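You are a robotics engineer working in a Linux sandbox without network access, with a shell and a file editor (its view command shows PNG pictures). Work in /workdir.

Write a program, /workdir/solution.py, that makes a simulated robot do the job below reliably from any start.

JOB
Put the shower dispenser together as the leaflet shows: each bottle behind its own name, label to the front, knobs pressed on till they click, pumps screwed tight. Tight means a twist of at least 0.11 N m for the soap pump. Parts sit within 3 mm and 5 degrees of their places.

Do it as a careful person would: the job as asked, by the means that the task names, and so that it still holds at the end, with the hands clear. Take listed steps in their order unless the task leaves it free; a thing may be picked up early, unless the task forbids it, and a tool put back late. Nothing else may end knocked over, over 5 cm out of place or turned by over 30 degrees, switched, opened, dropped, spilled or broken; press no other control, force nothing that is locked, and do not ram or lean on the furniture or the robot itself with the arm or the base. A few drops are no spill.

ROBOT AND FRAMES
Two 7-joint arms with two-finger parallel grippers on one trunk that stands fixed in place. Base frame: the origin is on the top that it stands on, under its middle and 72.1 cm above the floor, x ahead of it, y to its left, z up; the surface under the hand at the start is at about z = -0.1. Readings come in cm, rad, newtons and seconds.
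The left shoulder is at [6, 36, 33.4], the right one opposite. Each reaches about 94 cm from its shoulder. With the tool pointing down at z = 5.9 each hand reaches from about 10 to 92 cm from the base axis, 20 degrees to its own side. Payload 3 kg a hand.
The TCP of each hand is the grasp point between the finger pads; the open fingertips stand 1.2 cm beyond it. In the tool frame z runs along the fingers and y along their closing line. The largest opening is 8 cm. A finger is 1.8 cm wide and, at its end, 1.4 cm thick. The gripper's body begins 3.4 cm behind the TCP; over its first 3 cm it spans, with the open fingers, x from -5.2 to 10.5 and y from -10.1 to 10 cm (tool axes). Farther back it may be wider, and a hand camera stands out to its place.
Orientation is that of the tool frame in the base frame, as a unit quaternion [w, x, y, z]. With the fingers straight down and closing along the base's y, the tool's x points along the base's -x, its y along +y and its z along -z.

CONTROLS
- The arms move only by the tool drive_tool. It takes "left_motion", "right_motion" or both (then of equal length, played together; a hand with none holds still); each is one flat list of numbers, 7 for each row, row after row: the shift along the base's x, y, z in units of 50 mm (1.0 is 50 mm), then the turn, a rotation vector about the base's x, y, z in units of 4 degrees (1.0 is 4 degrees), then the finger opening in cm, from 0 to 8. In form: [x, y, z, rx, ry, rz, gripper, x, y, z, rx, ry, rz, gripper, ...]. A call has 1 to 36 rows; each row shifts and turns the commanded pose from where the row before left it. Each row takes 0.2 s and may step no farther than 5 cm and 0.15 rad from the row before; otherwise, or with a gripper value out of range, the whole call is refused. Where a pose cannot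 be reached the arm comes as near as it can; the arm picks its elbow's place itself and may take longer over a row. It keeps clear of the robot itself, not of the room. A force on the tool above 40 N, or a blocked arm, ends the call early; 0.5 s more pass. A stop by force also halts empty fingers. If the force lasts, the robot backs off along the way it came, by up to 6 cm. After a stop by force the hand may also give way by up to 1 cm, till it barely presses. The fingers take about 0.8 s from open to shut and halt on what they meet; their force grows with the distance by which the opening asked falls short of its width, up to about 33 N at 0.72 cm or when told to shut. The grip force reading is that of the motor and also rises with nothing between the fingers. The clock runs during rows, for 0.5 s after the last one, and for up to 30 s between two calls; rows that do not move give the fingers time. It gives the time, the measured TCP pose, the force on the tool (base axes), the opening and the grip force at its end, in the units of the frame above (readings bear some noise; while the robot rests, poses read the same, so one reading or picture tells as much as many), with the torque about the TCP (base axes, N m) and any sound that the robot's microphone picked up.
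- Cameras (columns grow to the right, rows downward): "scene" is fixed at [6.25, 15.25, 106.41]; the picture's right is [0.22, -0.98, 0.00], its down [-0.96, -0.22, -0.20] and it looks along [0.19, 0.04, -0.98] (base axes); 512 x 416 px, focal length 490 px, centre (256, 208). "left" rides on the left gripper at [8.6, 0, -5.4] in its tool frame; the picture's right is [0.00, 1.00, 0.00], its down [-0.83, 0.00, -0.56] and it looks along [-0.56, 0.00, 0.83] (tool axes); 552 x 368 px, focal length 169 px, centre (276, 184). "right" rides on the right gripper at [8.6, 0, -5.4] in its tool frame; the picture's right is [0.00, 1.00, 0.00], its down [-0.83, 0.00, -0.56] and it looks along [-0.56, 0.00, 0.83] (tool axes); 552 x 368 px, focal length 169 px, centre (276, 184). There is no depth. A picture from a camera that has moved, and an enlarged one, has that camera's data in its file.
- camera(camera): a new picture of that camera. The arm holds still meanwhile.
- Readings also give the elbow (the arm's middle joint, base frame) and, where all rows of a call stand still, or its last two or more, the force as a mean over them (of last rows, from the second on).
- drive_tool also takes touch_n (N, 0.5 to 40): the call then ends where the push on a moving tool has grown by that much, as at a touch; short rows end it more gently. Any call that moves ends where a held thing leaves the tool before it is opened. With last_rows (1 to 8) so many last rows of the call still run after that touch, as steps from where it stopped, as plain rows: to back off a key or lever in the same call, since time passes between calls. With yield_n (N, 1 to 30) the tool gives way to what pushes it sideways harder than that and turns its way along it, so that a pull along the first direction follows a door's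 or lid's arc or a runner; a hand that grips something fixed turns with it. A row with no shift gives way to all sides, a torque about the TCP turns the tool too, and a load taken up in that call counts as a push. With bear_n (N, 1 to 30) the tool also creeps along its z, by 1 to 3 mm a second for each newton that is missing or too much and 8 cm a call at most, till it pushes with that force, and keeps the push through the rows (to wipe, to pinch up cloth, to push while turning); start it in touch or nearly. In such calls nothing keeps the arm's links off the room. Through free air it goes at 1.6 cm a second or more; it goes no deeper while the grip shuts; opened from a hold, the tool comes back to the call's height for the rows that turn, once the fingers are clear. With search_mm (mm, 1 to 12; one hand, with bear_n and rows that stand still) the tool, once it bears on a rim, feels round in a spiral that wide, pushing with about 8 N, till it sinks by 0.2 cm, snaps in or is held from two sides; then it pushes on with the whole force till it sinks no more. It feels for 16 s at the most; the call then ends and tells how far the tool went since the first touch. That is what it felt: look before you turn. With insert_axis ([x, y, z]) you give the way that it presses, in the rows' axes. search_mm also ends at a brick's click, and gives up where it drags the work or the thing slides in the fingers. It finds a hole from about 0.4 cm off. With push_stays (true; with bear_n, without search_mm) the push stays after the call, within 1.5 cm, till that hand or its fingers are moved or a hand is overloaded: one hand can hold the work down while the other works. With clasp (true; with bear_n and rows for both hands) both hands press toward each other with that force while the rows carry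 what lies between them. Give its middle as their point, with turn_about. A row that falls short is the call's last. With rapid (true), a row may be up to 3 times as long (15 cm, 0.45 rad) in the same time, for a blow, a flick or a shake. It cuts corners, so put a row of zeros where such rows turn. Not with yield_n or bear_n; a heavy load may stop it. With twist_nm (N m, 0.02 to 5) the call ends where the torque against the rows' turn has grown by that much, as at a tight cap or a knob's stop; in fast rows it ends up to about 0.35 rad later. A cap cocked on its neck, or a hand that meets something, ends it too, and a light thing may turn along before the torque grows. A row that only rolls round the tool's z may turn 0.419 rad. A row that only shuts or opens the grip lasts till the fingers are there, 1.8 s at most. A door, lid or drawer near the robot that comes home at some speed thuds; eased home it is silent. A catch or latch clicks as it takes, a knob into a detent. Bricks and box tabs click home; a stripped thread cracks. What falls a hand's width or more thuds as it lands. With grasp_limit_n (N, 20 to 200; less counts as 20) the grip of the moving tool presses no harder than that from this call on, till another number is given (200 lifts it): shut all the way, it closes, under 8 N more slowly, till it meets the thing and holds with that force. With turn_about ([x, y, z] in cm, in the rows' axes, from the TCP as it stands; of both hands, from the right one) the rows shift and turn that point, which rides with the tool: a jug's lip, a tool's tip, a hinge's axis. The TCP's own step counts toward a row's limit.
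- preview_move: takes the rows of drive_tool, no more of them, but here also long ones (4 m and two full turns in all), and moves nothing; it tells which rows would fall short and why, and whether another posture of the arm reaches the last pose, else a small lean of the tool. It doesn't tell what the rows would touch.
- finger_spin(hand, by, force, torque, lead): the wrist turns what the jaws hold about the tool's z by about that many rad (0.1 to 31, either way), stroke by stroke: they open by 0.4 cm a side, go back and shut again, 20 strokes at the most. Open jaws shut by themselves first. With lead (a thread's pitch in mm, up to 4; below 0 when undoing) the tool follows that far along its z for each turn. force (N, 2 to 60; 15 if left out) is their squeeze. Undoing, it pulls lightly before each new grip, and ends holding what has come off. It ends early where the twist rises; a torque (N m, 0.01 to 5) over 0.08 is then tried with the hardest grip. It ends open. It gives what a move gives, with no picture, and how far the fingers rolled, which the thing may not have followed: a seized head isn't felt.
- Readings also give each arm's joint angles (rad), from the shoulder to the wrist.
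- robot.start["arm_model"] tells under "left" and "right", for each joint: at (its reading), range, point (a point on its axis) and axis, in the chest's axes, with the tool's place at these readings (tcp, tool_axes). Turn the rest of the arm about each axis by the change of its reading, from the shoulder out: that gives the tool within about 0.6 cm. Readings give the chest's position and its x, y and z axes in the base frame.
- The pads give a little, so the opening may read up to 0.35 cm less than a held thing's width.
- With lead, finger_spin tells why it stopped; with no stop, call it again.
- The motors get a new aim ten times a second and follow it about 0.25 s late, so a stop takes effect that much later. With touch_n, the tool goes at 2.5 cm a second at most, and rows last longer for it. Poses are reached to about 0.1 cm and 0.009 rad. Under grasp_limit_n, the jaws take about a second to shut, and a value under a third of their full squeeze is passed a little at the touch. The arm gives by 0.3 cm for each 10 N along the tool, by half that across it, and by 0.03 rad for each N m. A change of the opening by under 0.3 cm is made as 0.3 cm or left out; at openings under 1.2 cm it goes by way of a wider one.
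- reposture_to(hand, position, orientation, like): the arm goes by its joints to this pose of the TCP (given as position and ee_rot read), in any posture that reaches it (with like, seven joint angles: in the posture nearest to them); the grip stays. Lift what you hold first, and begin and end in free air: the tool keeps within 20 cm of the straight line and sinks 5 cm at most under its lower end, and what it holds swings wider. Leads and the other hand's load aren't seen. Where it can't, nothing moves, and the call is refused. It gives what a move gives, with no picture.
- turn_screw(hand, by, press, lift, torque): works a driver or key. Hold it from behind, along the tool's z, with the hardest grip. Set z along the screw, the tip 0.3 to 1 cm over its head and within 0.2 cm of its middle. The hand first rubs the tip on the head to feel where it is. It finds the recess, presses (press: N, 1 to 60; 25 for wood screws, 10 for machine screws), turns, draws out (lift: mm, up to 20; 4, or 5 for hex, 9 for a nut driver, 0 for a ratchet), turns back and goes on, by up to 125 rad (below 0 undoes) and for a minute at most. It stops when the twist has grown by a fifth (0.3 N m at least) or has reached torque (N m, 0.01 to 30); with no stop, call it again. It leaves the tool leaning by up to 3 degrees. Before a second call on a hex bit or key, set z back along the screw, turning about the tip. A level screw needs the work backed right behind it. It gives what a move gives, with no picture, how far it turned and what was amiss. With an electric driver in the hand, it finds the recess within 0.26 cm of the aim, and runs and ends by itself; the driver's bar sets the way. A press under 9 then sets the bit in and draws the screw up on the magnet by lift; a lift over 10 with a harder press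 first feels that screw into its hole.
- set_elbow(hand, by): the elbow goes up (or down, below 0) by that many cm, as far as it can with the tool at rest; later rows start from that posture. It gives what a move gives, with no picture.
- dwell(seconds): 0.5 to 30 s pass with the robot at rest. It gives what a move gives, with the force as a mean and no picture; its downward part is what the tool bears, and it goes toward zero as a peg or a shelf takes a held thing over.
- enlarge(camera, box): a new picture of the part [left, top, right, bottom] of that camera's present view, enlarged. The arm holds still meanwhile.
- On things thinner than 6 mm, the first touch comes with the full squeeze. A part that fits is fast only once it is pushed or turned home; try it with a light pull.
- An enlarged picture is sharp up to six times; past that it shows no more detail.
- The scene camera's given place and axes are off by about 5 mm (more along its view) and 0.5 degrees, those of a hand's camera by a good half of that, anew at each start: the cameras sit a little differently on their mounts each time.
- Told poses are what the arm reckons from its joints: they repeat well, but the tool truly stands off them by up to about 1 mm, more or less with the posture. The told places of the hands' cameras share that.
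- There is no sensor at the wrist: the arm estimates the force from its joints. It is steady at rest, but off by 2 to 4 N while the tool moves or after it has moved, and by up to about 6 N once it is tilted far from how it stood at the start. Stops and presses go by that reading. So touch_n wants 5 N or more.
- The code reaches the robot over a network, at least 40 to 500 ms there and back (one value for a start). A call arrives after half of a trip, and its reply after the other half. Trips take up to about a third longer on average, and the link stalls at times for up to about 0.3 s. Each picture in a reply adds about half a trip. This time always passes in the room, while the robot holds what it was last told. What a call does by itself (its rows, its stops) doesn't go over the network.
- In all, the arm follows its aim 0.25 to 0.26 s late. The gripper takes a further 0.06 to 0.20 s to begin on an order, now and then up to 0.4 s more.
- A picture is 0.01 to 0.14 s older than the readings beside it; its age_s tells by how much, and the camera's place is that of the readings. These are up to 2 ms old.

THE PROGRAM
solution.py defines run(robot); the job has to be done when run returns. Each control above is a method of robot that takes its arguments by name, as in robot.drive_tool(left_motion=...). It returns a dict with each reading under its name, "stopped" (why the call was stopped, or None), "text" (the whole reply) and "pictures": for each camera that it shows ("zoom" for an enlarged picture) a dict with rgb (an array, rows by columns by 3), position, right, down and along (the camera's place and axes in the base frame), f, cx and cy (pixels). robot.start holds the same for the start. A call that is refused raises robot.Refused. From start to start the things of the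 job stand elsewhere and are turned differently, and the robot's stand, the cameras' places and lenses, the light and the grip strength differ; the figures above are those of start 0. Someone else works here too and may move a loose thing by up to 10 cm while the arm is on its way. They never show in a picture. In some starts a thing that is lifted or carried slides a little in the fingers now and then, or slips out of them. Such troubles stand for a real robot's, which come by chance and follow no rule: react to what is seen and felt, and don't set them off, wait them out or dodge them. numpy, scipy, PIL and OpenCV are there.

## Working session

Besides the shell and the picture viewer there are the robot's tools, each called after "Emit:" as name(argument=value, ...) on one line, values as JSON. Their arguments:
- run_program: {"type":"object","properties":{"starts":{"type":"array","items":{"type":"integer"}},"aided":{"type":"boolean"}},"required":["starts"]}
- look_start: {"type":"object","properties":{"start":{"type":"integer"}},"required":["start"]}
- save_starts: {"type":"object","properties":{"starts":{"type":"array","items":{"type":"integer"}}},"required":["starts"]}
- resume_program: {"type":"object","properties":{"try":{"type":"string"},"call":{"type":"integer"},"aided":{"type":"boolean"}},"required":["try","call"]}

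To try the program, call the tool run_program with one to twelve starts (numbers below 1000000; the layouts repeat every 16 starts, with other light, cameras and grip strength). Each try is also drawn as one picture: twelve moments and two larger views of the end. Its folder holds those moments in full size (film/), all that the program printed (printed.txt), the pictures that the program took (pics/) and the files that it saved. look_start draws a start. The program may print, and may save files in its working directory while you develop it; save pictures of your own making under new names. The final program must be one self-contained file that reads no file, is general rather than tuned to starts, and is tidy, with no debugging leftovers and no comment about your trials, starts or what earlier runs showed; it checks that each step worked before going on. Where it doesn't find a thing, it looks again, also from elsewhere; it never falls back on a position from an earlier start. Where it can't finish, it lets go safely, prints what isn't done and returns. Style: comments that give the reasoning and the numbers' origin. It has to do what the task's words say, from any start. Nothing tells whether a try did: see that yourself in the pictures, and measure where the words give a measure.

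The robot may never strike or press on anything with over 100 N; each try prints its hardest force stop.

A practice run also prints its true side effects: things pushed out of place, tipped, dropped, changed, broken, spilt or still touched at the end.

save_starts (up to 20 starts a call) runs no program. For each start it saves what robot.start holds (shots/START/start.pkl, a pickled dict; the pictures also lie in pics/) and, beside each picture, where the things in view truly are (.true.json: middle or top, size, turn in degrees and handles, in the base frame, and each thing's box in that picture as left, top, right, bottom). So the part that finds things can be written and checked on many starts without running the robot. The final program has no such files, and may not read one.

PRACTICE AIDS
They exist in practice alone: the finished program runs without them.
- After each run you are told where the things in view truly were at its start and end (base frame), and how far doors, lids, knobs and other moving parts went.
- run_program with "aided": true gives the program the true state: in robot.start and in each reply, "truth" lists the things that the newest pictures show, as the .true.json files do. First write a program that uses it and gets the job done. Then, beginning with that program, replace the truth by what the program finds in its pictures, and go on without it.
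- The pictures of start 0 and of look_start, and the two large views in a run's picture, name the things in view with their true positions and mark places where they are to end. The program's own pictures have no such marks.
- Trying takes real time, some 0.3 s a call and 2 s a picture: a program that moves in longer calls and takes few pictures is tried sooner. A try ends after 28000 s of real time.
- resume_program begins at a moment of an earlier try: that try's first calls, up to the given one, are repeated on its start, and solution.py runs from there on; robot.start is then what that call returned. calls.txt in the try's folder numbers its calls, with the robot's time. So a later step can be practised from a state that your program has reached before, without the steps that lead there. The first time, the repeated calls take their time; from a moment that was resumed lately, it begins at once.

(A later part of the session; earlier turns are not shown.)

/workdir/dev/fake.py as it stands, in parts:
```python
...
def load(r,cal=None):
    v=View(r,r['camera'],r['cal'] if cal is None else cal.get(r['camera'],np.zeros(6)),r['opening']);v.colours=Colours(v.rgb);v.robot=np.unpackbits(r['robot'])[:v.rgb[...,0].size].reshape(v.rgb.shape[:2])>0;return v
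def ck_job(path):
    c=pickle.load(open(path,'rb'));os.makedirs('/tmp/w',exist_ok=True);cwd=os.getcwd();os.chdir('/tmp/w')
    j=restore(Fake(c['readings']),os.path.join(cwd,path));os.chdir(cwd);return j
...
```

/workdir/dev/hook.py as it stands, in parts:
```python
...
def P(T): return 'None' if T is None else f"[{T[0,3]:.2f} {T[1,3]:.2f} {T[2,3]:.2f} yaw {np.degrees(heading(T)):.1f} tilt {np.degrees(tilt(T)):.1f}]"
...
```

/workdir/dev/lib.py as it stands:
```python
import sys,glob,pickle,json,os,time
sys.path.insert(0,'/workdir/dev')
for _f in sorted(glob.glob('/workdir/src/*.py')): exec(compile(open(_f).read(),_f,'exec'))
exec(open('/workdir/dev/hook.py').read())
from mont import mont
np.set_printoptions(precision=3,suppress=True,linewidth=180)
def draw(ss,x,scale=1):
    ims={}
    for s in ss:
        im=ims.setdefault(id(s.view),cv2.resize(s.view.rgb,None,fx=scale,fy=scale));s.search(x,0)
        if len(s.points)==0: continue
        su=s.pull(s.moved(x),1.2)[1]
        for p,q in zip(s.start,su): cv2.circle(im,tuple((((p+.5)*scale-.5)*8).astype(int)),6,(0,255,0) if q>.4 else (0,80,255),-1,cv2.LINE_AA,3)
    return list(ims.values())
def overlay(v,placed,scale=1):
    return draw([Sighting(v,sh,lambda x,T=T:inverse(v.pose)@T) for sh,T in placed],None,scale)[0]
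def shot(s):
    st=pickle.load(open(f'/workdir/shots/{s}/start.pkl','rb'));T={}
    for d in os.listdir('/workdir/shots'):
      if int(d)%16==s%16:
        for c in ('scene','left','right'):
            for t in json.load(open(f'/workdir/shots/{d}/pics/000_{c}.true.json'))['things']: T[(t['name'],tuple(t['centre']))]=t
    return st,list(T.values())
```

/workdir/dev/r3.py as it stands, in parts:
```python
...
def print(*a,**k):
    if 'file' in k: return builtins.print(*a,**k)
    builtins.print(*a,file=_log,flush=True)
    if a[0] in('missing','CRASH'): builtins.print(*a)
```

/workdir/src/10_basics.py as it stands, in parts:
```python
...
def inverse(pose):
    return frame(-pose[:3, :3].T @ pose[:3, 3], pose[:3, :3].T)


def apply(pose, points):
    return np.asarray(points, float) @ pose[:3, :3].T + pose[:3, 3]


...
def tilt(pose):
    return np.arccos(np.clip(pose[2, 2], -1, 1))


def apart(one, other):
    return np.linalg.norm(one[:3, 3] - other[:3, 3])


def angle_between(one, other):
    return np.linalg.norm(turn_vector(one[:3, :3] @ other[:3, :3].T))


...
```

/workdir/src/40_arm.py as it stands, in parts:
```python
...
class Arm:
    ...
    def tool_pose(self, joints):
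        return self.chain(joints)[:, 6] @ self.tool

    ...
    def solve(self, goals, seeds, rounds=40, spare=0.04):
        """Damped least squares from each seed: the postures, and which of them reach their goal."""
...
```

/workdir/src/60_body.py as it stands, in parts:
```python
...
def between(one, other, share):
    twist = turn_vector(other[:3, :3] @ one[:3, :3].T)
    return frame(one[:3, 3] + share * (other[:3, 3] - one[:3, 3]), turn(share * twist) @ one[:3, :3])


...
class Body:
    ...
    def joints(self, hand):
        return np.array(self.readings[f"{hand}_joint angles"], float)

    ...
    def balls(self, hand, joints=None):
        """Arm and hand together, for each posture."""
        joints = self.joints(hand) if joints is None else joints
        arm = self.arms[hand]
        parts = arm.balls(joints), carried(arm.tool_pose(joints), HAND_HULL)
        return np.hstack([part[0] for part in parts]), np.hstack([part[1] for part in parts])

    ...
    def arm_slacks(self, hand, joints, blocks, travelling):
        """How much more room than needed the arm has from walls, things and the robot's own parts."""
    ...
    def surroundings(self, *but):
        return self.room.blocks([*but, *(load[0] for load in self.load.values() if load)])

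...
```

```bash
cd /workdir; sed -n '/^25[5-9] /,/^262 /p;/^29[0-9] /,/^303 /p' runs/035_start42/trace.txt | cut -c1-330; grep -h "hardest press" runs/03[3-8]*/trace.txt | sed 's/.*hardest press/hardest press/' | cut -c1-60 | sort | uniq -c; grep -l "hardest press" runs/03[3-8]*/trace.txt; cat src/30_edges.py
```

```text
255 None enlarge {'camera': 'right', 'box': [140, 136, 410, 316]} -> None F None M None w None None 
256 465.8 reposture_to {'hand': 'right', 'position': [49.19, -17.42, 49.41], 'like': [1.49, -0.17, -0.64, 1.96, -0.97, 1.86, -0.52]} -> [49.19, -17.41, 49.44] F [-0.9, -2.2, 0.4] M [0.05, 0.11, 0.3] w 5.2 39.6 
   TRUTH shampoo bottle [49.6, -18.7, 48.7] -178.0 27
257 468.7 reposture_to {'hand': 'right', 'position': [45.54, -75.5, 31.65], 'like': [0.72, 0.54, -1.35, 2.11, -0.67, 1.05, -1.15]} -> [45.57, -75.4, 31.69] F [-3.2, -2.4, -1.0] M [0.06, -0.05, 0.12] w 5.2 40.3 
   TRUTH shampoo bottle [44.7, -76.6, 31.1] 144.0 1
258 470.8 reposture_to {'hand': 'right', 'position': [45.54, -75.5, 23.47], 'like': [0.67, 0.85, -1.3, 2.17, -0.38, 0.84, -1.21]} -> [45.53, -75.52, 23.42] F [-3.0, -2.1, -0.1] M [0.01, -0.19, 0.07] w 5.2 40.0 
   TRUTH shampoo bottle [44.6, -76.7, 22.8] 144.0 0
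259 None preview_move {'right_motion': ([0.01, 0.02, 0.05, -0.02, 0.09, 0.11], 16, 0.0)} -> None F None M None w None None every row is in reach
260 475.4 drive_tool {'right_motion': ([0.01, 0.02, -9.67, -0.02, 0.09, 0.11], 5, 0.0), 'touch_n': 12.0} -> [45.57, -75.52, 13.81] F [-3.1, -3.7, -0.3] M [0.0, -0.26, -0.08] w 1.94 0.0 stopped in row 5 (right hand): the held thing left the tool; the commanded pose is now the measured one
   TRUTH shampoo bottle [53.4, -80.4, 3.2] -30.0 99
261 477.3 drive_tool {'right_motion': ([0.0, 0.0, 0.0, 0.0, 0.0, 0.0], 4, 2.94)} -> [45.55, -75.53, 13.8] F [-3.3, -3.7, -0.3] M [0.02, -0.24, -0.08] w 2.9 0.1 
   TRUTH shampoo bottle [53.6, -81.7, 2.2] -19.0 90
262 481.8 drive_tool {'right_motion': ([0.0, 0.0, 9.62, 0.0, 0.0, 0.0], 5, 2.94), 'touch_n': 12.0} -> [45.54, -75.51, 23.42] F [-2.6, -1.3, 0.1] M [0.05, -0.06, 0.03] w 2.9 0.1 
290 533.4 drive_tool {'right_motion': ([0.08, 0.01, 0.01, -0.19, 0.41, 0.11], 3, 6.6)} -> [54.23, -81.84, 6.9] F [-1.3, -0.5, 0.3] M [-0.14, -0.16, 0.08] w 6.58 0.0 
291 534.6 drive_tool {'right_motion': ([-0.09, -0.01, 0.02, 0.1, 0.02, 0.07], 3, 6.6)} -> [54.13, -81.83, 6.95] F [-0.8, 0.8, 0.1] M [-0.19, -0.03, 0.05] w 6.58 0.1 
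292 536.6 drive_tool {'right_motion': ([0.01, -0.02, -3.2, -0.08, -0.18, -0.26], 7, 6.6), 'touch_n': 7.0} -> [54.13, -81.91, 3.73] F [-2.3, 1.0, 0.1] M [-0.2, -0.12, -0.13] w 6.58 0.0 
293 538.3 drive_tool {'right_motion': ([0.0, 0.0, 0.0, 0.0, 0.0, 0.0], 4, 0.0), 'grasp_limit_n': 200.0} -> [54.14, -81.89, 3.74] F [-1.8, 1.1, 0.0] M [-0.19, -0.07, -0.12] w 5.2 40.5 
294 540.2 drive_tool {'right_motion': ([0.0, 0.0, 3.2, 0.0, 0.0, 0.0], 2, 0.0), 'touch_n': 12.0} -> [54.15, -81.88, 6.94] F [-1.8, 0.1, -1.4] M [-0.04, -0.03, -0.21] w 5.2 40.3 
295 542.0 drive_tool {'right_motion': ([-0.02, 0.04, 13.99, 0.7, 0.13, -0.3], 6, 0.0)} -> [54.11, -81.78, 20.94] F [-0.5, -0.9, 0.4] M [-0.03, -0.09, 0.0] w 5.2 40.2 
   TRUTH shampoo bottle [53.5, -81.6, 19.4] -95.0 90
296 543.2 dwell {'seconds': 0.5} -> [54.13, -81.78, 20.93] F [-0.5, -0.9, 0.6] M [-0.02, -0.1, 0.0] w 5.2 40.1 
297 None enlarge {'camera': 'right', 'box': [125, 126, 421, 323]} -> None F None M None w None None 
298 552.2 reposture_to {'hand': 'right', 'position': [50.67, -58.52, 37.65], 'like': [-1.68, 0.52, 0.99, 1.84, 0.73, 1.81, 0.98]} -> [51.34, -67.66, 25.64] F [-3.6, -0.2, -0.2] M [-0.1, -0.2, -0.16] w 5.2 40.5 the right wrist leant on something, up to 124 N | hardest press of base, trunk or arm so far: 94 N | stopped (right hand
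   TRUTH shampoo bottle [50.5, -67.7, 24.2] 2.0 41
299 556.4 reposture_to {'hand': 'right', 'position': [43.11, -77.95, 27.85], 'like': [0.08, 0.41, -0.66, 1.99, -0.94, 1.38, -0.79]} -> [50.98, -68.06, 24.9] F [-1.8, 0.1, -0.7] M [-0.12, 0.01, -0.08] w 5.2 40.3 the right wrist leant on something, up to 26 N | hardest press of base, trunk or arm so far: 94 N | stopped (right hand
300 561.9 reposture_to {'hand': 'right', 'position': [47.72, -59.6, 27.4], 'like': [-1.43, 0.64, 0.77, 1.73, 0.38, 1.89, 0.64]} -> [47.7, -59.58, 27.39] F [-2.0, 0.8, -2.5] M [0.05, -0.05, -0.13] w 5.2 40.0 the right wrist leant on something, up to 7 N | hardest press of base, trunk or arm so far: 94 N
   TRUTH shampoo bottle [47.4, -58.2, 26.6] -77.0 11
301 563.1 reposture_to {'hand': 'right', 'position': [50.67, -58.52, 23.47], 'like': [-1.55, 0.73, 0.84, 1.89, 0.57, 1.63, 0.83]} -> [50.64, -58.53, 23.42] F [-1.0, 0.1, -1.0] M [0.04, -0.09, 0.01] w 5.2 39.8 hardest press of base, trunk or arm so far: 94 N
302 None preview_move {'right_motion': ([0.03, 0.01, 0.05, -0.04, -0.0, -0.08], 16, 0.0)} -> None F None M None w None None every row is in reach
303 567.7 drive_tool {'right_motion': ([0.03, 0.01, -9.66, -0.04, -0.0, -0.08], 5, 0.0), 'touch_n': 12.0} -> [50.72, -58.49, 13.78] F [-1.4, 0.4, -2.0] M [0.08, -0.21, -0.13] w 5.2 39.7 hardest press of base, trunk or arm so far: 94 N
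    418 hardest press of base, trunk or arm so far: 94 N
      3 hardest press of base, trunk or arm so far: 94 N | stopped (
     13 hardest press of base, trunk or arm so far: 94 N | stopped i
runs/035_start42/trace.txt
# ---------------------------------------------------------------------------
# Pictures, and fitting shapes to their edges
# ---------------------------------------------------------------------------

# The hand camera's given place in the tool frame (columns: right, down, along).
MOUNT = frame((8.62, 0.02, -5.355), Rotation.from_matrix(
    [[-0.0016, -0.8268, -0.5625], [1.0, -0.0016, -0.0005], [-0.0005, -0.5625, 0.8268]]).as_matrix())


class View:
    """A picture with its camera. mount_error is that camera's live calibration (6 numbers)."""

    def __init__(self, picture, camera, mount_error, opening=None):
        self.rgb = np.ascontiguousarray(picture["rgb"][..., :3], np.uint8)
        self.f = picture["f"]
        self.centre = np.array([picture["cx"], picture["cy"]]) - 0.5      # as array indices
        self.size = np.array(self.rgb.shape[1::-1])
        axes = np.array([picture["right"], picture["down"], picture["along"]], float).T
        self.told = frame(picture["position"], Rotation.from_matrix(axes).as_matrix())
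        self.camera, self.mount_error, self.opening = camera, mount_error, opening
        self.tool = self.told @ inverse(MOUNT)
        self._smooth = {}

    @property
    def pose(self):
        return self.told @ nudge(self.mount_error)

    def pixels(self, in_camera):
        return in_camera[..., :2] / np.maximum(in_camera[..., 2:], 0.1) * self.f + self.centre

    def project(self, points):
        return self.pixels(apply(inverse(self.pose), points))

    def contains(self, pixels, margin=2):
        return np.all((pixels >= margin) & (pixels <= self.size - 1 - margin), -1)

    def rays(self, pixels):
        flat = (np.asarray(pixels, float) - self.centre) / self.f
        return np.concatenate([flat, np.ones_like(flat[..., :1])], -1) @ self.pose[:3, :3].T

    def on_level(self, pixels, z):
        """Where the sight lines of these pixels meet a level plane."""
        rays, eye = self.rays(pixels), self.pose[:3, 3]
        return eye + rays * (z - eye[2]) / np.minimum(rays[..., 2:], -1e-3)

    def smooth(self, blur):
        """Log colours, so that an edge is as strong in shade as in light."""
        if blur not in self._smooth:
            self._smooth[blur] = cv2.GaussianBlur(np.log(self.rgb + np.float32(40)), (0, 0), blur)
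        return self._smooth[blur]

    def fingers(self):
        half = shift(y=self.opening / 2)
        return [(FINGER, self.tool @ half), (FINGER, self.tool @ spin(z=np.pi) @ half)]

    def shows(self, points, screens=(), own_hand=True):
        """Which points are in the picture and behind none of the (shape, pose) screens."""
        shown = self.contains(self.project(points)) & (apply(inverse(self.pose), points)[:, 2] > 1)
        if self.opening is not None:
            screens = [*screens, (PALM, self.tool), *(self.fingers() if own_hand else [])]
        for shape, pose in screens:
            back = inverse(pose)
            shown[shown] = ~shape.hides(apply(back, self.pose[:3, 3]), apply(back, points[shown]), -0.06)
        return shown


def sample(image, pixels):
    grid = np.asarray(pixels, np.float32)
    flat = grid.reshape(-1, grid.shape[-2], 2)
    values = cv2.remap(image, flat, None, cv2.INTER_LINEAR, borderMode=cv2.BORDER_REPLICATE)
    return values.reshape(grid.shape[:-1] + image.shape[2:])


class Sighting:
    """One shape in one picture. locate(x) gives its pose in the camera for the unknowns x."""

    STEPS = 9           # samples to each side of an expected edge
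    FAINT = 0.035       # log colour change per sample at which an edge counts half

    def __init__(self, view, shape, locate, screens=(), weight=1.0):
        self.view, self.shape, self.locate, self.screens, self.weight = view, shape, locate, screens, weight

    def search(self, x, reach):
        """Collect the strongest colour edges within reach (cm) across each expected edge."""
        view, shape, pose = self.view, self.shape, self.locate(x)
        shown = shape.edges_from(inverse(pose)[:3, 3])
        shown = shown[view.shows(apply(view.pose @ pose, shape.points[shown]), self.screens, shape is not FINGER)]
        self.shown, self.points = shown, shape.points[shown]
        if not len(shown):
            return
        seen = apply(pose, self.points)
        self.start = view.pixels(seen)
        run = view.pixels(apply(pose, self.points + 0.01 * shape.tangents[shown])) - self.start
        self.px_per_cm = view.f / np.median(seen[:, 2])
        # An edge seen end on tells little.
        self.worth = shape.weights[shown] * np.minimum(1, np.linalg.norm(run, axis=1) / (0.01 * self.px_per_cm))
        along = unit(run)
        self.across = along[:, ::-1] * (1, -1)
        self.step = float(np.clip(np.round(reach * self.px_per_cm / self.STEPS), 1, 12))
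        offsets = np.arange(-self.STEPS - 2, self.STEPS + 3) * self.step
        line = self.start[:, None] + offsets[:, None] * self.across[:, None]
        image = view.smooth(0.3 + 0.5 * self.step)
        colours = np.mean([sample(image, line + k * self.step * along[:, None]) for k in (-2, -0.7, 0.7, 2)], 0)
        change = np.linalg.norm(colours[:, 2:] - colours[:, :-2], axis=2) / 2
        change *= view.contains(line[:, 1:-1], 1)
        before, here, after = change[:, :-2], change[:, 1:-1], change[:, 2:]
        peaks = np.where((here > before) & (here >= after), here, 0)
        places = offsets[2:-2] + self.step * (before - after) / np.minimum(2 * (before + after - 2 * here), -1e-9)
        best = np.argsort(-peaks, 1)[:, :4]
        peaks = np.take_along_axis(peaks, best, 1)
        self.found = np.where(peaks > 0, np.take_along_axis(places, best, 1), 0)
        # Faint edges count less, and so do those beside a much stronger one.
        self.strength = peaks ** 2 / (peaks ** 2 + self.FAINT ** 2) * peaks / (peaks[:, :1] + 1e-9)

    def moved(self, x):
        return np.sum((self.view.pixels(apply(self.locate(x), self.points)) - self.start) * self.across, 1)

    def pull(self, now, width):
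        """For each point: how far off its likely edge is (px), and how sure that match is."""
        gaps = self.found - now[:, None]
        match = self.strength * np.exp(-0.5 * (gaps / width) ** 2)
        total = match.sum(1)
        return (match * gaps).sum(1) / (total + 1e-9), total / (total + 0.15)

    def support(self, x):
        """The share of the expected edges that the picture really has."""
        self.search(x, 0)
        if len(self.points) < 8:
            return 0.0
        sure = self.pull(self.moved(x), max(1.0, 0.025 * self.px_per_cm))[1]
        return float(np.average(sure, weights=self.worth))


def fit(sightings, spread, reaches=(0.8, 0.3, 0.0), x=None):
    """Unknowns (prior: 0 +- spread) that lay the shapes on the edges, searched coarse to fine."""
    spread = np.asarray(spread, float)
    x = np.zeros(len(spread)) if x is None else x.copy()
    free = np.flatnonzero(spread > 0)
    for reach in reaches:
        linear = []
        for s in sightings:
            s.search(x, reach)
            if len(s.points):
                slopes = [s.moved(x + 1e-4 * (np.arange(len(x)) == k)) / 1e-4 for k in free]
                linear.append((s, np.array(slopes).T))
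        change = np.zeros(len(free))
        for width in (5, 4, 3, 2.5, 2, 1.5, 1.5) if reach else (3, 2, 1.5, 1.2, 1.2):
            normal = np.diag(spread[free] ** -2.0)
            slope = -normal @ (x[free] + change)
            for s, jacobian in linear:
                gap, sure = s.pull(jacobian @ change, width * s.step)
                # Neighbouring points err together, so each is trusted to two samples only.
                weight = s.weight * s.worth * sure / (2.0 * s.step) ** 2
                normal = normal + jacobian.T @ (jacobian * weight[:, None])
                slope = slope + jacobian.T @ (weight * gap)
            change += np.linalg.solve(normal, slope)
        x[free] += change
    return x
```

```bash
cd /workdir/dev; cat ../src/62_route.py; cat maps.py; cat > t17.py <<'EOF'
from fake import *
j=ck_job('../runs/035_start42/ck_t298.pkl');b=j.body;h='right';q=b.joints(h);a=b.arms[h]
print(q,P(j.room.table),j.room.width,P(j.kit.leaflet.pose),P(j.kit.rack.pose))
print(b.arm_slacks(h,q,b.surroundings(),True).ravel())
c,r=b.balls(h);L=apply(inverse(j.room.table),c[0]);print(np.c_[c[0],r,-L[:,0]-r,j.room.width/2-abs(L[:,1])-r][14:].round(1))
EOF
python t17.py; sed -n '/^28[1-9] /p' ../runs/035_start42/trace.txt | cut -c1-250
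```

```text
class Router:
    """Finds postures from an arm's present one to a goal, such that even joint moves between them are clear."""

    def __init__(self, body, hand, goal, alone=False):
        self.body, self.hand, self.arm, self.random = body, hand, body.arms[hand], body.random
        self.blocks, self.balls = body.surroundings(), body.travel_balls(hand)
        self.other = None if alone else body.balls(other_than(hand))
        self.lean = 20      # degrees; a load is kept as upright as the arm allows, lest it shift
        self.nodes = np.array([body.joints(hand), goal])
        self.ends = self.arm.tool_pose(self.nodes)
        self.cramped = self.slacks(self.nodes)[:, None] - 0.4
        self.known = {}

    def slacks(self, joints):
        body, poses = self.body, self.arm.tool_pose(joints)
        rows = [*body.tool_gaps(poses, self.balls, self.blocks, body.room.cruise) - body.TRAVEL_GAP,
                *body.arm_slacks(self.hand, joints, self.blocks, True)]
        if self.other:
            rows += [ball_gap(body.balls(self.hand, joints), self.other) - body.ARM_GAP,
                     ball_gap(carried(poses, self.balls[len(HAND_BALLS):]), self.other) - body.NEAR_GAP]
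        if body.load[self.hand]:
            upright = poses[:, 2, :3] @ body.load[self.hand][1][:3, 2]
            rows.append((self.lean - np.degrees(np.arccos(np.clip(upright, -1, 1)))) / 10)
        return np.array(rows)

    def allows(self, joints):
        """Each kind of gap may be as tight as it is at an end; those to table and things only near that end."""
        away = np.linalg.norm(self.arm.tool_pose(joints)[:, None, :3, 3] - self.ends[:, :3, 3], axis=2)
        least = self.cramped + 0.25 * away * (np.arange(len(self.cramped)) < 2)[:, None, None]
        return np.all(self.slacks(joints) >= np.minimum(least.min(2), 0), 0)

    def is_clear(self, one, other):
        steps = np.linspace(one, other, 3 + int(np.abs(other - one).max() / 0.04))
        tips = self.arm.tool_pose(steps)[:, :3, 3]
        # reposture_to itself allows the tool 20 cm off the straight line and 5 cm under its ends.
        straight = np.linalg.norm(tips - np.linspace(tips[0], tips[-1], len(tips)), axis=1).max() < 15
        return straight and tips[:, 2].min() > min(tips[[0, -1], 2]) - 3 and self.allows(steps).all()

    def through(self, more):
        """The shortest route through the postures so far and these, or None. Legs are checked as they are needed."""
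        self.nodes = nodes = np.vstack([self.nodes, *more])
        lengths = 1 + np.linalg.norm(nodes[:, None] - nodes, axis=2) + 0.2 * self.arm.awkwardness(nodes)
        for _ in range(150):
            for (i, j), good in self.known.items():
                if not good:
                    lengths[i, j] = lengths[j, i] = np.inf
            before = dijkstra(lengths, indices=1, return_predecessors=True)[1]
            if before[0] < 0:
                break
            order = [0]
            while order[-1] != 1:
                order.append(before[order[-1]])
            legs = [tuple(sorted(leg)) for leg in zip(order, order[1:])]
            self.known.update({leg: self.is_clear(*nodes[list(leg)]) for leg in legs if leg not in self.known})
            if all(self.known[leg] for leg in legs):
                return list(nodes[order[1:]])
        return None

    def detours(self, spread):
        """Roomy postures with the tool up to about spread cm beside and above the straight way."""
        arm, random, (start, goal) = self.arm, self.random, self.nodes[:2]
        shares = np.r_[0, 0, 1, 1, random.uniform(0, 1, 40)]
        poses = [shift(*random.normal(0, spread, 2) * (0 < share < 1), random.uniform(2, 10 + spread))
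                 @ between(*self.ends, share) for share in shares]
        seeds = start + shares[:, None] * (goal - start)
        for pose, seeded in zip(poses, arm.tool_pose(seeds)):
            # Turn about the vertical the way the joints do, which need not be the short way.
            gap = seeded[:2, :3] @ pose[:2, :3].T
            pose[:3, :3] = turn(UP * np.arctan2(gap[1, 0] - gap[0, 1], np.trace(gap))) @ pose[:3, :3]
        seeds = np.clip(seeds + random.normal(0, spread / 50, seeds.shape), arm.low + 0.1, arm.high - 0.1)
        # Out of a tight corner it helps to move some joints before the others.
        mixed = np.where(random.uniform(size=(spread - 4, 7)) < 0.5, start, goal)
        swung = [np.r_[one[0], other[1:]] for one, other in ((start, goal), (goal, start)) if spread == 12]
        joints = np.vstack([arm.solve(np.array(poses), seeds, spare=0.1)[0], seeds[:spread - 4], mixed, *swung])
        return joints[np.all(self.slacks(joints) > 0.3, 0)]

    def explore(self):
        """Grow a tree of short legs from each end until the two meet. Returns the postures that join the ends."""
        arm, random, weights = self.arm, self.random, np.array([1, 1, 0.7, 0.7, 0.4, 0.4, 0.15])
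        nodes, parents, trees = self.nodes[:2], [-1, -1], np.array([0, 1])
        for tree in (0, 1) * 25:
            own, others = np.flatnonzero(trees == tree), np.flatnonzero(trees != tree)
            gaps = np.linalg.norm((nodes[others, None] - nodes[own]) * weights, axis=2).min(1)
            sought = others[np.argsort(gaps * random.uniform(1, 2, len(gaps)))[:8]]
            astray = nodes[random.choice(len(nodes), 24)] + random.normal(0, 0.9, (24, 7))
            aims = np.vstack([nodes[sought], np.clip(astray, arm.low + 0.15, arm.high - 0.15)])
            near = own[np.linalg.norm((aims[:, None] - nodes[own]) * weights, axis=2).argmin(1)]
            shares = np.minimum(0.8 / np.abs((aims - nodes[near]) * weights).max(1, keepdims=True), 1)
            steps = np.linspace(nodes[near], nodes[near] + shares * (aims - nodes[near]), 17, axis=1)[:, 1:]
            free = np.cumprod(self.allows(steps.reshape(-1, 7)).reshape(len(aims), -1), 1).sum(1)
            for k, aim in enumerate(sought):
                if shares[k] == 1 and free[k] == 16:
                    chain = [near[k], aim]
                    for node in chain:
                        chain += [parents[node]] * (parents[node] > 1)
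                    return nodes[chain]
            grown = np.flatnonzero(free > 4)
            nodes = np.vstack([nodes, steps[grown, np.where(free[grown] == 16, 15, free[grown] - 3)]])
            parents, trees = [*parents, *near[grown].tolist()], np.r_[trees, [tree] * len(grown)]
        return []

    def route(self, thorough=False, hints=()):
        """The route, or None. A thorough search also finds winding ones, such as round the camera's boom."""
        route = self.through(hints)
        for spread, self.lean in ((4, 20), (12, 20), (20, 40), (30, 60), (30, 90)):
            route = route or self.through(self.detours(spread))
        if thorough and not route:
            self.nodes, self.known = self.nodes[:2], {}
            route = self.through(hints) or self.through(self.explore()) or self.through(self.explore())
        return route


from fake import *
def topmap(j,extra=(),S=4):
    im=np.full((100*S,150*S,3),235,np.uint8)
    px=lambda p:np.c_[(75-p[:,1])*S,(85-p[:,0])*S].astype(np.int32)
    def poly(pts,c,fill=True):
        h=cv2.convexHull(px(pts)); cv2.fillConvexPoly(im,h,c) if fill else cv2.polylines(im,[h],True,c)
    poly(apply(j.room.table,box(-TABLE_DEEP,0,-j.room.width/2,j.room.width/2,0,1)),(190,215,230))
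    for sh,T in j.body.fixed:
        if sh is not BOOM:
            for s in sh.solids: poly(apply(T,s),(150,150,150))
    for t in j.kit.things:
        if t.pose is not None:
            c={'teal':(150,150,0),'pink':(180,100,220),'orange':(0,120,240),'dark':(40,40,40),'pale':(255,255,255),'wood':(60,110,150),'print':(200,200,200)}[t.colour]
            for s in t.shape.solids: poly(apply(t.pose,s),c);poly(apply(t.pose,s),(90,90,90),False)
    for sh,T in extra:
        for s in sh.solids: poly(apply(T,s),(0,0,255),False)
    return im
if __name__=='__main__':
    ims=[]
    for s in range(16):
        j=fake_job(s);im=topmap(j,S=3);cv2.putText(im,str(s),(5,20),0,.7,(0,0,0),2);ims.append(im);print(s,P(j.kit.caddy.pose),P(j.kit.dish.pose),[a.shoulder for a in j.body.arms.values()])
    cv2.imwrite('/tmp/maps.png',np.vstack([np.hstack(ims[i:i+4]) for i in range(0,16,4)]))
[-0.895  0.518  0.506  1.597 -0.506  1.754 -0.288] [75.56 -22.52 0.00 yaw -6.0 tilt 0.0] 150 [61.84 -18.97 0.00 yaw -95.3 tilt 0.0] [37.53 -47.45 -0.25 yaw -95.9 tilt 0.0]
[-4.248 18.557  4.5    5.7    4.5    3.7    4.    58.017  3.5   39.095 19.687]
[[ 34.4 -56.7  59.6   6.   31.4  30.7]
 [ 39.4 -58.4  56.9   6.   26.2  29.5]
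 [ 43.7 -55.2  54.1   5.   23.2  34.1]
 [ 48.7 -53.3  51.1   3.6  19.9  38. ]
 [ 53.1 -53.7  48.6   3.6  15.5  38. ]
 [ 59.7 -56.9  45.2   5.4   6.8  33.7]
 [ 58.6 -61.7  46.2   5.4   7.3  28.9]
 [ 57.8 -65.5  47.1   5.4   7.8  25. ]
 [ 67.4 -67.   45.    5.2  -1.7  24.7]
 [ 63.9 -67.2  40.7   4.9   2.   24.5]
 [ 60.8 -67.3  37.1   4.6   5.4  24.3]
 [ 55.9 -74.   31.1   4.5   9.7  17.2]
 [ 55.8 -67.5  31.    4.5  10.5  23.7]
 [ 55.7 -61.   30.8   4.5  11.2  30.2]
 [ 49.3 -67.5  35.7   3.5  17.9  24.1]
 [ 59.  -72.4  34.9   4.5   6.7  19.2]
 [ 52.3 -70.7  26.8   3.5  14.6  21.2]
 [ 52.2 -64.7  26.7   3.5  15.3  27.2]]
281 520.4 reposture_to {'hand': 'right', 'position': [54.13, -81.82, 20.98], 'like': [-1.04, 0.6, 0.37, 1.54, -0.27, 1.22, -3.42]} -> [54.13, -81.85, 20.93] F [-1.6, 1.7, 0.6] M [-0.41, -0.12, -0.01] w 7.98 0.1 
282 None preview_move {'right_motion': ([0.0, 0.03, 0.05, -0.1, -0.16, 0.12], 16, 8.0)} -> None F None M None w None None every row is in reach
283 521.6 drive_tool {'right_motion': ([0.0, 0.0, 0.0, 0.0, 0.0, 0.0], 1, 6.6)} -> [54.13, -81.84, 20.93] F [-1.6, 1.6, 0.8] M [-0.41, -0.13, 0.0] w 6.58 0.0 
284 522.7 dwell {'seconds': 0.5} -> [54.13, -81.84, 20.93] F [-1.7, 1.6, 0.7] M [-0.38, -0.12, 0.0] w 6.58 0.0 
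285 None camera {'camera': 'right'} -> None F None M None w None None 
286 529.4 drive_tool {'right_motion': ([0.0, 0.02, -14.02, -0.09, -0.17, 0.24], 6, 6.6), 'touch_n': 12.0} -> [54.15, -81.8, 6.94] F [0.0, 1.3, 0.3] M [-0.34, 0.06, 0.03] w 6.58 0.1 
287 530.5 dwell {'seconds': 0.5} -> [54.14, -81.79, 6.92] F [0.0, 1.3, 0.2] M [-0.33, 0.06, 0.03] w 6.58 0.0 
288 None enlarge {'camera': 'right', 'box': [122, 82, 430, 288]} -> None F None M None w None None 
289 532.1 drive_tool {'right_motion': ([0.0, -0.06, 0.0, -0.51, -0.11, 0.01], 3, 6.6)} -> [54.06, -81.86, 6.91] F [-0.1, 0.1, 0.1] M [-0.22, 0.06, 0.0] w 6.58 0.1 
```

View /workdir/runs/035_start42/film.png

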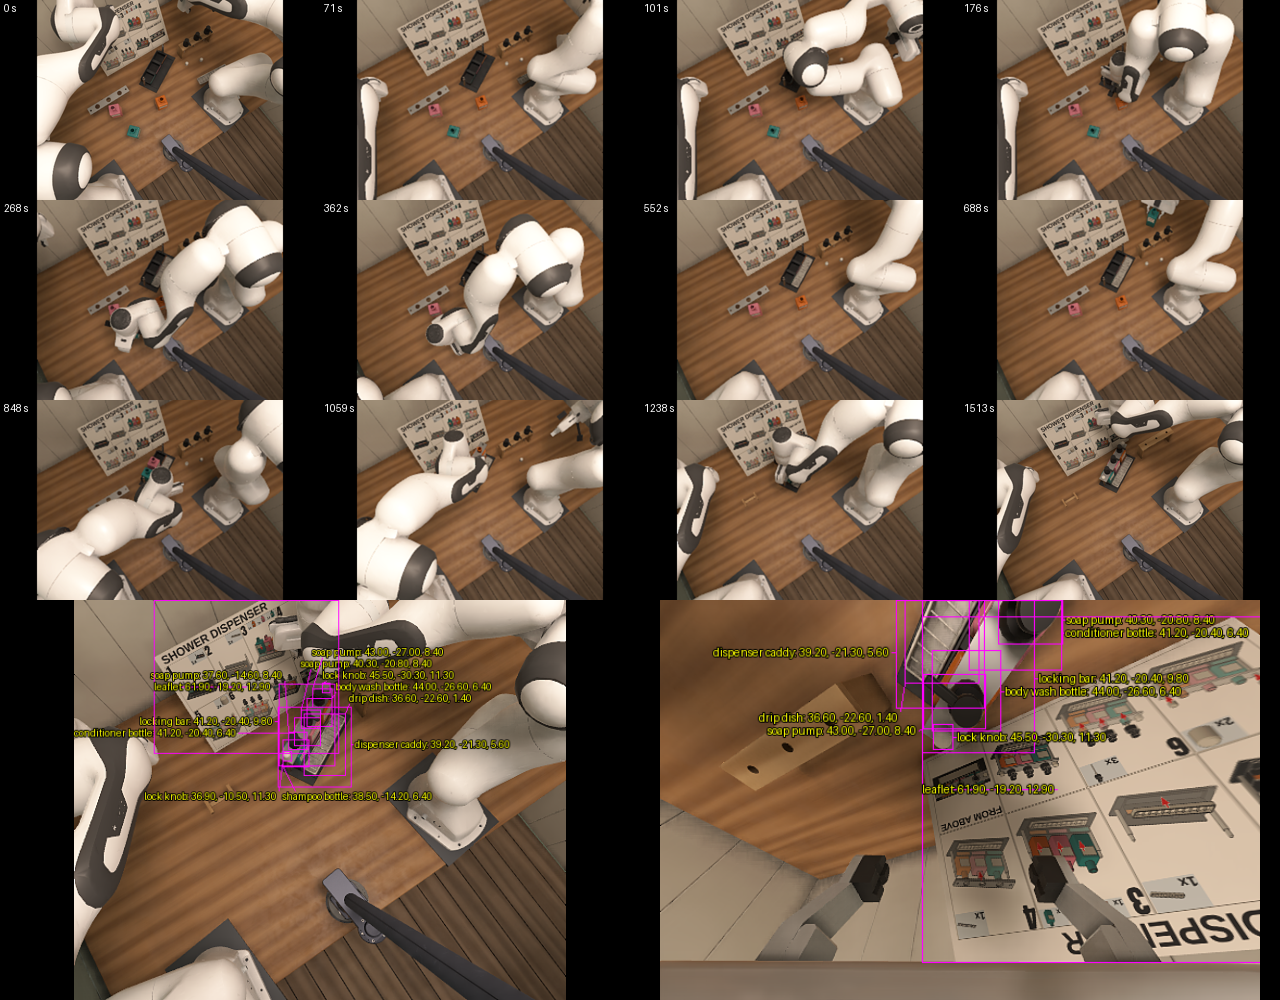

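```bash
cd /workdir/dev; cat > t17.py <<'EOF'
from fake import *
j=ck_job('../runs/035_start42/ck_t298.pkl');b=j.body;h='right';q=b.joints(h);a=b.arms[h]
q0=np.array([-1.04, 0.6, 0.37, 1.54, -0.27, 1.22, -3.42]);q1=np.array([-1.68, 0.52, 0.99, 1.84, 0.73, 1.81, 0.98]);G=a.tool_pose(q1)[0];S=a.tool_pose(q0)[0]
print(P(S),P(G),P(a.tool_pose(q)[0]),np.degrees(angle_between(S,G)))
for s in np.arange(0,2.3,.2):
    T=a.tool_pose(q0+s*(q-q0))[0];print(round(s,1),P(T),round(apart(T,G),1),round(angle_between(T,G),2),round(angle_between(T,S),2))
for s in np.arange(0,1.01,.1):
    x=q0+s*(q1-q0);T=a.tool_pose(x)[0];print(round(s,1),P(T),b.arm_slacks(h,x,b.surroundings(),True)[0].round(1),round(np.degrees(tilt(T@b.load[h][1]))),round(apart(T,between(S,G,s)),1))
EOF
python t17.py; cd ..; grep -h POSTURE runs/03[1-8]*/log.txt | cut -c1-130; grep -c reposture_to runs/03[1-8]*/trace.txt | awk -F: '{s+=$2} END {print s}'; grep -h "leant on" runs/03[1-8]*/trace.txt | cut -c1-300; grep -n "^298\b" runs/035_start42/calls.txt; grep "^298 " runs/035_start42/trace.txt | cut -c250-
```

```text
[54.13 -81.61 20.93 yaw -18.1 tilt 169.9] [50.86 -58.64 37.62 yaw 83.7 tilt 99.6] [51.31 -67.70 25.60 yaw 179.6 tilt 140.2] 126.5267416412822
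0.0 [54.13 -81.61 20.93 yaw -18.1 tilt 169.9] 28.6 2.21 0.0
0.2 [53.98 -78.34 21.38 yaw -51.0 tilt 164.1] 25.7 2.69 0.57
0.4 [53.57 -75.31 22.07 yaw -83.4 tilt 158.2] 23.0 3.09 1.14
0.6 [52.94 -72.54 23.00 yaw -112.4 tilt 152.2] 20.3 2.6 1.71
0.8 [52.17 -70.00 24.18 yaw -141.8 tilt 146.2] 17.7 2.15 2.29
1.0 [51.31 -67.70 25.60 yaw 179.6 tilt 140.2] 15.1 1.81 2.86
1.2 [50.41 -65.59 27.26 yaw 136.8 tilt 134.2] 12.5 1.65 2.86
1.4 [49.51 -63.63 29.16 yaw 108.4 tilt 128.1] 9.9 1.71 2.32
1.6 [48.64 -61.79 31.27 yaw 90.1 tilt 122.1] 7.4 1.97 1.82
1.8 [47.83 -60.00 33.57 yaw 67.8 tilt 116.1] 5.2 2.35 1.4
2.0 [47.08 -58.21 36.06 yaw -4.6 tilt 110.1] 4.1 2.79 1.16
2.2 [46.39 -56.37 38.68 yaw -55.6 tilt 104.2] 5.1 3.06 1.22
0.0 [54.13 -81.61 20.93 yaw -18.1 tilt 169.9] [0.2] 90 0.0
0.1 [53.34 -79.07 20.73 yaw -45.5 tilt 165.3] [3.1] 95 1.9
0.2 [52.76 -76.42 21.00 yaw -73.2 tilt 158.6] [2.9] 102 3.4
0.3 [52.36 -73.74 21.74 yaw -102.5 tilt 151.3] [2.3] 107 4.4
0.4 [52.10 -71.09 22.94 yaw -132.7 tilt 143.8] [1.9] 108 4.9
0.5 [51.92 -68.54 24.57 yaw -159.4 tilt 136.3] [1.7] 101 5.0
0.6 [51.78 -66.14 26.59 yaw -179.7 tilt 128.7] [1.8] 87 4.7
0.7 [51.65 -63.92 28.97 yaw 165.6 tilt 121.3] [2.1] 68 4.0
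0.8 [51.47 -61.92 31.64 yaw 154.0 tilt 113.9] [2.6] 47 3.0
0.9 [51.22 -60.15 34.54 yaw 140.4 tilt 106.7] [3.2] 24 1.6
1.0 [50.86 -58.64 37.62 yaw 83.7 tilt 99.6] [4.] 0 0.0
   POSTURE [ 2.1   0.   -0.86  2.52 -0.23  0.36 -1.78] [ 1.31  0.   -0.07  2.52 -0.24  0.36 -1.77]
   POSTURE [ 1.86  0.02 -0.86  2.37 -0.33  1.17 -0.82] [ 1.18  0.01 -0.18  2.37 -0.34  1.17 -0.81]
   POSTURE [ 0.47 -1.17  0.33  2.14  0.59  2.47 -2.55] [ 1.36 -1.01  0.08  2.23  0.46  2.09 -1.9 ]
   POSTURE [-1.96 -0.    1.29  2.62  1.26  1.73 -2.65] [-1.61 -0.    0.94  2.62  1.26  1.73 -2.65]
   POSTURE [ 1.55 -0.01 -0.68  2.36 -0.94  1.15 -0.88] [ 0.74 -0.    0.13  2.36 -0.94  1.15 -0.88]
   POSTURE [ 0.04 -0.03 -0.01  1.99 -0.1   1.36 -0.47] [ 0.39 -0.04 -0.36  2.   -0.11  1.35 -0.46]
   POSTURE [-0.   -1.63 -0.35  2.72 -0.28  2.05 -1.67] [-0.32 -1.53 -0.27  2.73 -0.2   1.97 -1.97]
   POSTURE [-0.84 -0.   -0.01  1.94 -0.08  1.38 -0.41] [-0.45 -0.   -0.39  1.95 -0.09  1.38 -0.41]
   POSTURE [ 1.3  -0.03  0.01  2.35  0.18  0.67 -0.72] [ 0.99 -0.03  0.33  2.35  0.19  0.67 -0.73]
   POSTURE [ 0.08 -1.59 -0.26  2.56 -0.2   2.21 -1.89] [-0.49 -1.47 -0.17  2.58 -0.12  2.12 -2.43]
   POSTURE [-0.84 -0.   -0.01  1.94 -0.08  1.38 -0.41] [-0.46 -0.   -0.39  1.95 -0.08  1.38 -0.41]
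   POSTURE [ 0.19  0.03 -0.03  2.24 -0.26  0.86  1.57] [-0.21  0.03  0.38  2.24 -0.28  0.87  1.58]
   POSTURE [-0.84 -0.   -0.01  1.94 -0.08  1.38 -0.41] [-0.45  0.   -0.4   1.94 -0.09  1.38 -0.41]
   POSTURE [-0.1   0.01 -0.05  1.84 -0.05  1.49 -0.24] [ 0.31  0.01 -0.46  1.83 -0.04  1.5  -0.25]
   POSTURE [-0.84 -0.   -0.01  1.94 -0.08  1.38 -0.41] [-0.46 -0.   -0.39  1.95 -0.09  1.38 -0.41]
   POSTURE [-0.84 -0.   -0.01  1.94 -0.08  1.38 -0.41] [-0.47 -0.   -0.38  1.95 -0.08  1.38 -0.41]
   POSTURE [ 1.04 -0.03  0.01  1.98  0.08  1.38  0.39] [ 0.72 -0.03  0.33  1.98  0.09  1.38  0.39]
   POSTURE [ 1.04 -0.03  0.01  1.98  0.08  1.38  0.39] [ 0.69 -0.03  0.35  1.98  0.09  1.38  0.39]
   POSTURE [ 1.04 -0.03  0.01  1.98  0.08  1.38  0.39] [ 0.62 -0.03  0.42  1.98  0.1   1.38  0.39]
   POSTURE [-1.39  0.74  1.11  1.9   2.4  -0.48 -3.55] [-1.76  0.71  1.13  2.31  2.7  -0.59 -3.59]
   POSTURE [-1.86  0.49  1.61  2.26  2.18 -0.48 -3.55] [-1.72  0.61  1.15  2.29  2.68 -0.58 -3.66]
   POSTURE [-1.17  0.19  1.5   2.35  2.76 -0.48 -3.02] [-1.65  0.56  1.16  2.3   2.66 -0.59 -3.57]
   POSTURE [-0.3   0.29  0.71  2.16  2.76 -0.48 -2.91] [-1.6   0.52  1.11  2.29  2.71 -0.58 -3.6 ]
   POSTURE [-1.44  0.27  1.84  2.35  2.76 -0.48 -3.13] [-1.6   0.51  1.11  2.3   2.7  -0.58 -3.58]
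   POSTURE [-0.72  0.3   0.98  2.01  2.68 -0.48 -3.55] [-1.58  0.51  1.11  2.3   2.67 -0.59 -3.56]
   POSTURE [0.9  0.02 0.02 1.77 0.14 1.61 0.49] [0.49 0.02 0.44 1.77 0.13 1.61 0.5 ]
   POSTURE [ 0.5  -1.11  1.04  1.56  0.63  1.43  0.51] [ 0.8  -0.61  1.24  1.59 -0.01  1.28  0.89]
   POSTURE [ 0.42 -1.58  0.35  2.68 -0.61  2.2  -1.3 ] [ 0.82 -1.44  0.27  2.63 -0.62  2.43 -0.95]
   POSTURE [-0.57  0.03  0.71  1.86  0.88  1.16 -0.38] [-0.26  0.03  0.39  1.85  0.89  1.17 -0.38]
   POSTURE [-0.51 -0.02  0.81  2.4   0.17  1.    1.56] [-0.15 -0.01  0.45  2.4   0.17  1.    1.57]
   POSTURE [ 0.48 -0.01  0.12  2.33  0.09  1.17  0.91] [ 0.08 -0.02  0.52  2.33  0.1   1.17  0.91]
4262
298 552.2 reposture_to {'hand': 'right', 'position': [50.67, -58.52, 37.65], 'like': [-1.68, 0.52, 0.99, 1.84, 0.73, 1.81, 0.98]} -> [51.34, -67.66, 25.64] F [-3.6, -0.2, -0.2] M [-0.1, -0.2, -0.16] w 5.2 40.5 the right wrist leant on something, up to 124 N | hardest press of base, trunk or arm so f
299 556.4 reposture_to {'hand': 'right', 'position': [43.11, -77.95, 27.85], 'like': [0.08, 0.41, -0.66, 1.99, -0.94, 1.38, -0.79]} -> [50.98, -68.06, 24.9] F [-1.8, 0.1, -0.7] M [-0.12, 0.01, -0.08] w 5.2 40.3 the right wrist leant on something, up to 26 N | hardest press of base, trunk or arm so f
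300 561.9 reposture_to {'hand': 'right', 'position': [47.72, -59.6, 27.4], 'like': [-1.43, 0.64, 0.77, 1.73, 0.38, 1.89, 0.64]} -> [47.7, -59.58, 27.39] F [-2.0, 0.8, -2.5] M [0.05, -0.05, -0.13] w 5.2 40.0 the right wrist leant on something, up to 7 N | hardest press of base, trunk or arm so far: 9
298:298 552.2 s reposture_to
to 124 N | hardest press of base, trunk or arm so far: 94 N | stopped (right hand): the arm was blocked (hand on something outside); the commanded pose is now the measured one
```

```bash
cd /workdir/dev; cat ../src/40_arm.py; cat >> t17.py <<'EOF'
print('-----')
A=a.tool_pose(q)[0];print(A[:3,2],G[:3,2],S[:3,2])
print([round(angle_between(A,a.tool_pose(q0+s*(q1-q0))[0]),2) for s in np.arange(.3,1,.05)])
rng=np.random.default_rng(0)
sol,ok=a.solve(G,np.clip(q0+1.7*(q-q0)+rng.normal(0,.6,(200,7)),a.low+.05,a.high-.05),spare=.005,rounds=60)
sol=sol[ok];sol=sol[np.argsort(sol[:,4])];print(sol[::max(1,len(sol)//25)].round(2))
EOF
python t17.py | sed -n '/-----/,$p'
```

```text
# ---------------------------------------------------------------------------
# Arm kinematics
# ---------------------------------------------------------------------------

class Arm:
    """The joint chain given in the start's arm model. All methods take many postures at once."""

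    def __init__(self, start, hand):
        model = start["arm_model"][hand]
        chest = frame(start["chest position"], np.array(start["chest axes"], float).T)
        self.at = np.array(model["at"])
        self.low, self.high = np.array(model["range"]).T
        self.points = apply(chest, model["point"])
        self.axes = unit(np.array(model["axis"]) @ chest[:3, :3].T)
        self.tool = chest @ frame(model["tcp"], Rotation.from_matrix(np.array(model["tool_axes"]).T).as_matrix())
        self.shoulder = self.points[0]
        self.roll_sign = np.sign(self.axes[6] @ self.tool[:3, 2])
        self.cross = np.array([np.cross(np.eye(3), axis) for axis in self.axes])
        self.ball_links = ARM_BALLS[:, 0].astype(int)
        upright = self.chain(np.zeros(7))[0]
        self.ball_centres = np.array([apply(inverse(upright[link]), self.shoulder + ball[1:4])
                                      for link, ball in zip(self.ball_links, ARM_BALLS)])

    def chain(self, joints):
        """How each link has moved from the model's posture: (postures, 7, 4, 4)."""
        angles = (np.atleast_2d(joints) - self.at)[..., None, None]
        turns = np.eye(3) + np.sin(angles) * self.cross + (1 - np.cos(angles)) * (self.cross @ self.cross)
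        links = np.zeros(turns.shape[:2] + (4, 4))
        links[..., :3, :3], links[..., 3, 3] = turns, 1
        links[..., :3, 3] = self.points - (turns @ self.points[..., None])[..., 0]
        for k in range(1, 7):
            links[:, k] = links[:, k - 1] @ links[:, k]
        return links

    def tool_pose(self, joints):
        return self.chain(joints)[:, 6] @ self.tool

    def balls(self, joints):
        links = self.chain(joints)[:, self.ball_links]
        return (links[..., :3, :3] @ self.ball_centres[..., None])[..., 0] + links[..., :3, 3], ARM_BALLS[:, 4]

    def joint_lines(self, links):
        turns = links[..., :3, :3]
        return (turns @ self.points[..., None])[..., 0] + links[..., :3, 3], (turns @ self.axes[..., None])[..., 0]

    def solve(self, goals, seeds, rounds=40, spare=0.04):
        """Damped least squares from each seed: the postures, and which of them reach their goal."""
        joints = np.array(seeds, float)
        goals = np.broadcast_to(goals, (len(joints), 4, 4))
        todo = np.arange(len(joints))
        for _ in range(rounds):
            links = self.chain(joints[todo])
            tool = links[:, 6] @ self.tool
            # A radian counts as much as 20 cm.
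            error = np.hstack([(goals[todo, :3, 3] - tool[:, :3, 3]) / 20,
                               turn_vector(goals[todo, :3, :3] @ tool[:, :3, :3].transpose(0, 2, 1))])
            size = np.linalg.norm(error, axis=1)
            points, axes = self.joint_lines(links)
            slopes = np.concatenate([np.cross(axes, tool[:, None, :3, 3] - points) / 20, axes], 2)
            free = np.ones((len(todo), 7, 1))
            for _ in range(2):      # the second pass leaves out the joints that ran into a limit
                used = slopes * free
                damping = (0.0005 + 0.03 * np.minimum(size, 1))[:, None, None] * np.eye(6)
                step = (used @ np.linalg.solve(used.transpose(0, 2, 1) @ used + damping, error[..., None]))[..., 0]
                aim = joints[todo] + step / np.maximum(1, np.abs(step).max(1, keepdims=True) / 0.5)
                free[((aim < self.low + spare) & (joints[todo] < self.low + spare + 0.01))
                     | ((aim > self.high - spare) & (joints[todo] > self.high - spare - 0.01))] = 0
            going = size > 5e-4
            todo = todo[going]
            joints[todo] = np.clip(aim[going], self.low + spare, self.high - spare)
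            if not len(todo):
                break
        return joints, ~np.isin(np.arange(len(joints)), todo)

    def seeds(self, goal, extra, random):
        """First guesses: elbow up and swung by various amounts, and for hard places some random ones."""
        out = goal[:3, 3] - 20 * goal[:3, 2] - self.shoulder
        bearing = np.arctan2(out[1], out[0]) * self.axes[0, 2]
        lean, bend = (np.interp(np.hypot(*out[:2]), (25, 80), ends) for ends in ((-0.7, 0.9), (2.9, 1.1)))
        seeds = [(bearing + swing, lean, -swing, bend, 0, 1.1, 0) for swing in (0, 0.6, -0.6, 1.3, -1.3)]
        seeds += [(bearing + 0.3 * side, 0.3, 0, 2.8, 2 * side, 0.1, 0) for side in (1, -1) if extra]
        seeds = np.vstack([seeds, random.uniform((bearing - 2, -1.5, -2.5, bend, -2.7, -0.3, 0),
                                                 (bearing + 2, 1.5, 2.5, bend, 2.7, 2, 0), (extra, 7))])
        across = goal[:3, 0] @ self.tool_pose(seeds)[:, :3, :2]
        middle = (self.low[6] + self.high[6]) / 2
        seeds[:, 6] = middle + wrap(self.roll_sign * np.arctan2(across[:, 1], across[:, 0]) - middle)
        return np.clip(seeds, self.low + 0.1, self.high - 0.1)

    def awkwardness(self, joints):
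        """A cost that grows near the joints' limits, near full stretch and with a twisted arm."""
        spare = np.minimum(joints - self.low, self.high - joints)
        return (25 * np.sum(np.maximum(0.3 - spare, 0) ** 2, -1) + 8 * np.maximum(1.2 - joints[..., 3], 0) ** 2
                + 0.25 * joints[..., 2] ** 2 + 0.5 * joints[..., 4] ** 2)


-----
[-0.639 -0.027 -0.769] [ 0.111  0.98  -0.167] [-0.159  0.074 -0.985]
[np.float64(1.72), np.float64(1.57), np.float64(1.43), np.float64(1.32), np.float64(1.24), np.float64(1.19), np.float64(1.17), np.float64(1.18), np.float64(1.23), np.float64(1.29), np.float64(1.38), np.float64(1.48), np.float64(1.58), np.float64(1.7)]
[[-1.91  1.72  1.78  1.89 -0.26  1.55  1.82]
 [-1.93  1.65  1.75  1.9  -0.2   1.53  1.77]
 [-1.95  1.48  1.67  1.9  -0.06  1.51  1.64]
 [-1.95  1.09  1.5   1.89  0.27  1.55  1.36]
 [-1.93  0.96  1.42  1.88  0.38  1.59  1.27]
 [-1.91  0.85  1.35  1.87  0.47  1.63  1.19]
 [-1.87  0.74  1.27  1.86  0.55  1.68  1.12]
 [ 1.3  -0.7  -1.91  1.86  0.59  1.7   1.1 ]
 [-1.81  0.65  1.18  1.86  0.63  1.73  1.06]
 [-1.76  0.59  1.11  1.85  0.67  1.76  1.03]
 [-1.72  0.55  1.05  1.84  0.7   1.79  1.  ]
 [-1.6   0.47  0.88  1.83  0.77  1.85  0.95]
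 [-1.55  0.45  0.82  1.83  0.79  1.87  0.93]
 [-1.47  0.41  0.72  1.82  0.83  1.9   0.9 ]
 [-1.39  0.39  0.62  1.82  0.85  1.92  0.89]
 [-1.32  0.38  0.55  1.82  0.87  1.94  0.87]
 [-1.25  0.36  0.47  1.81  0.89  1.96  0.86]
 [-1.17  0.35  0.37  1.81  0.91  1.98  0.84]
 [-1.07  0.34  0.26  1.81  0.93  2.01  0.83]
 [-0.94  0.33  0.11  1.8   0.96  2.04  0.81]
 [-0.84  0.33 -0.01  1.8   0.98  2.06  0.79]
 [-0.74  0.33 -0.12  1.8   1.    2.09  0.78]
 [-0.56  0.35 -0.33  1.79  1.04  2.13  0.75]
 [-0.43  0.37 -0.49  1.78  1.07  2.17  0.73]
 [-0.14  0.47 -0.85  1.77  1.17  2.29  0.68]
 [ 0.04  0.62 -1.12  1.75  1.28  2.43  0.62]]
```

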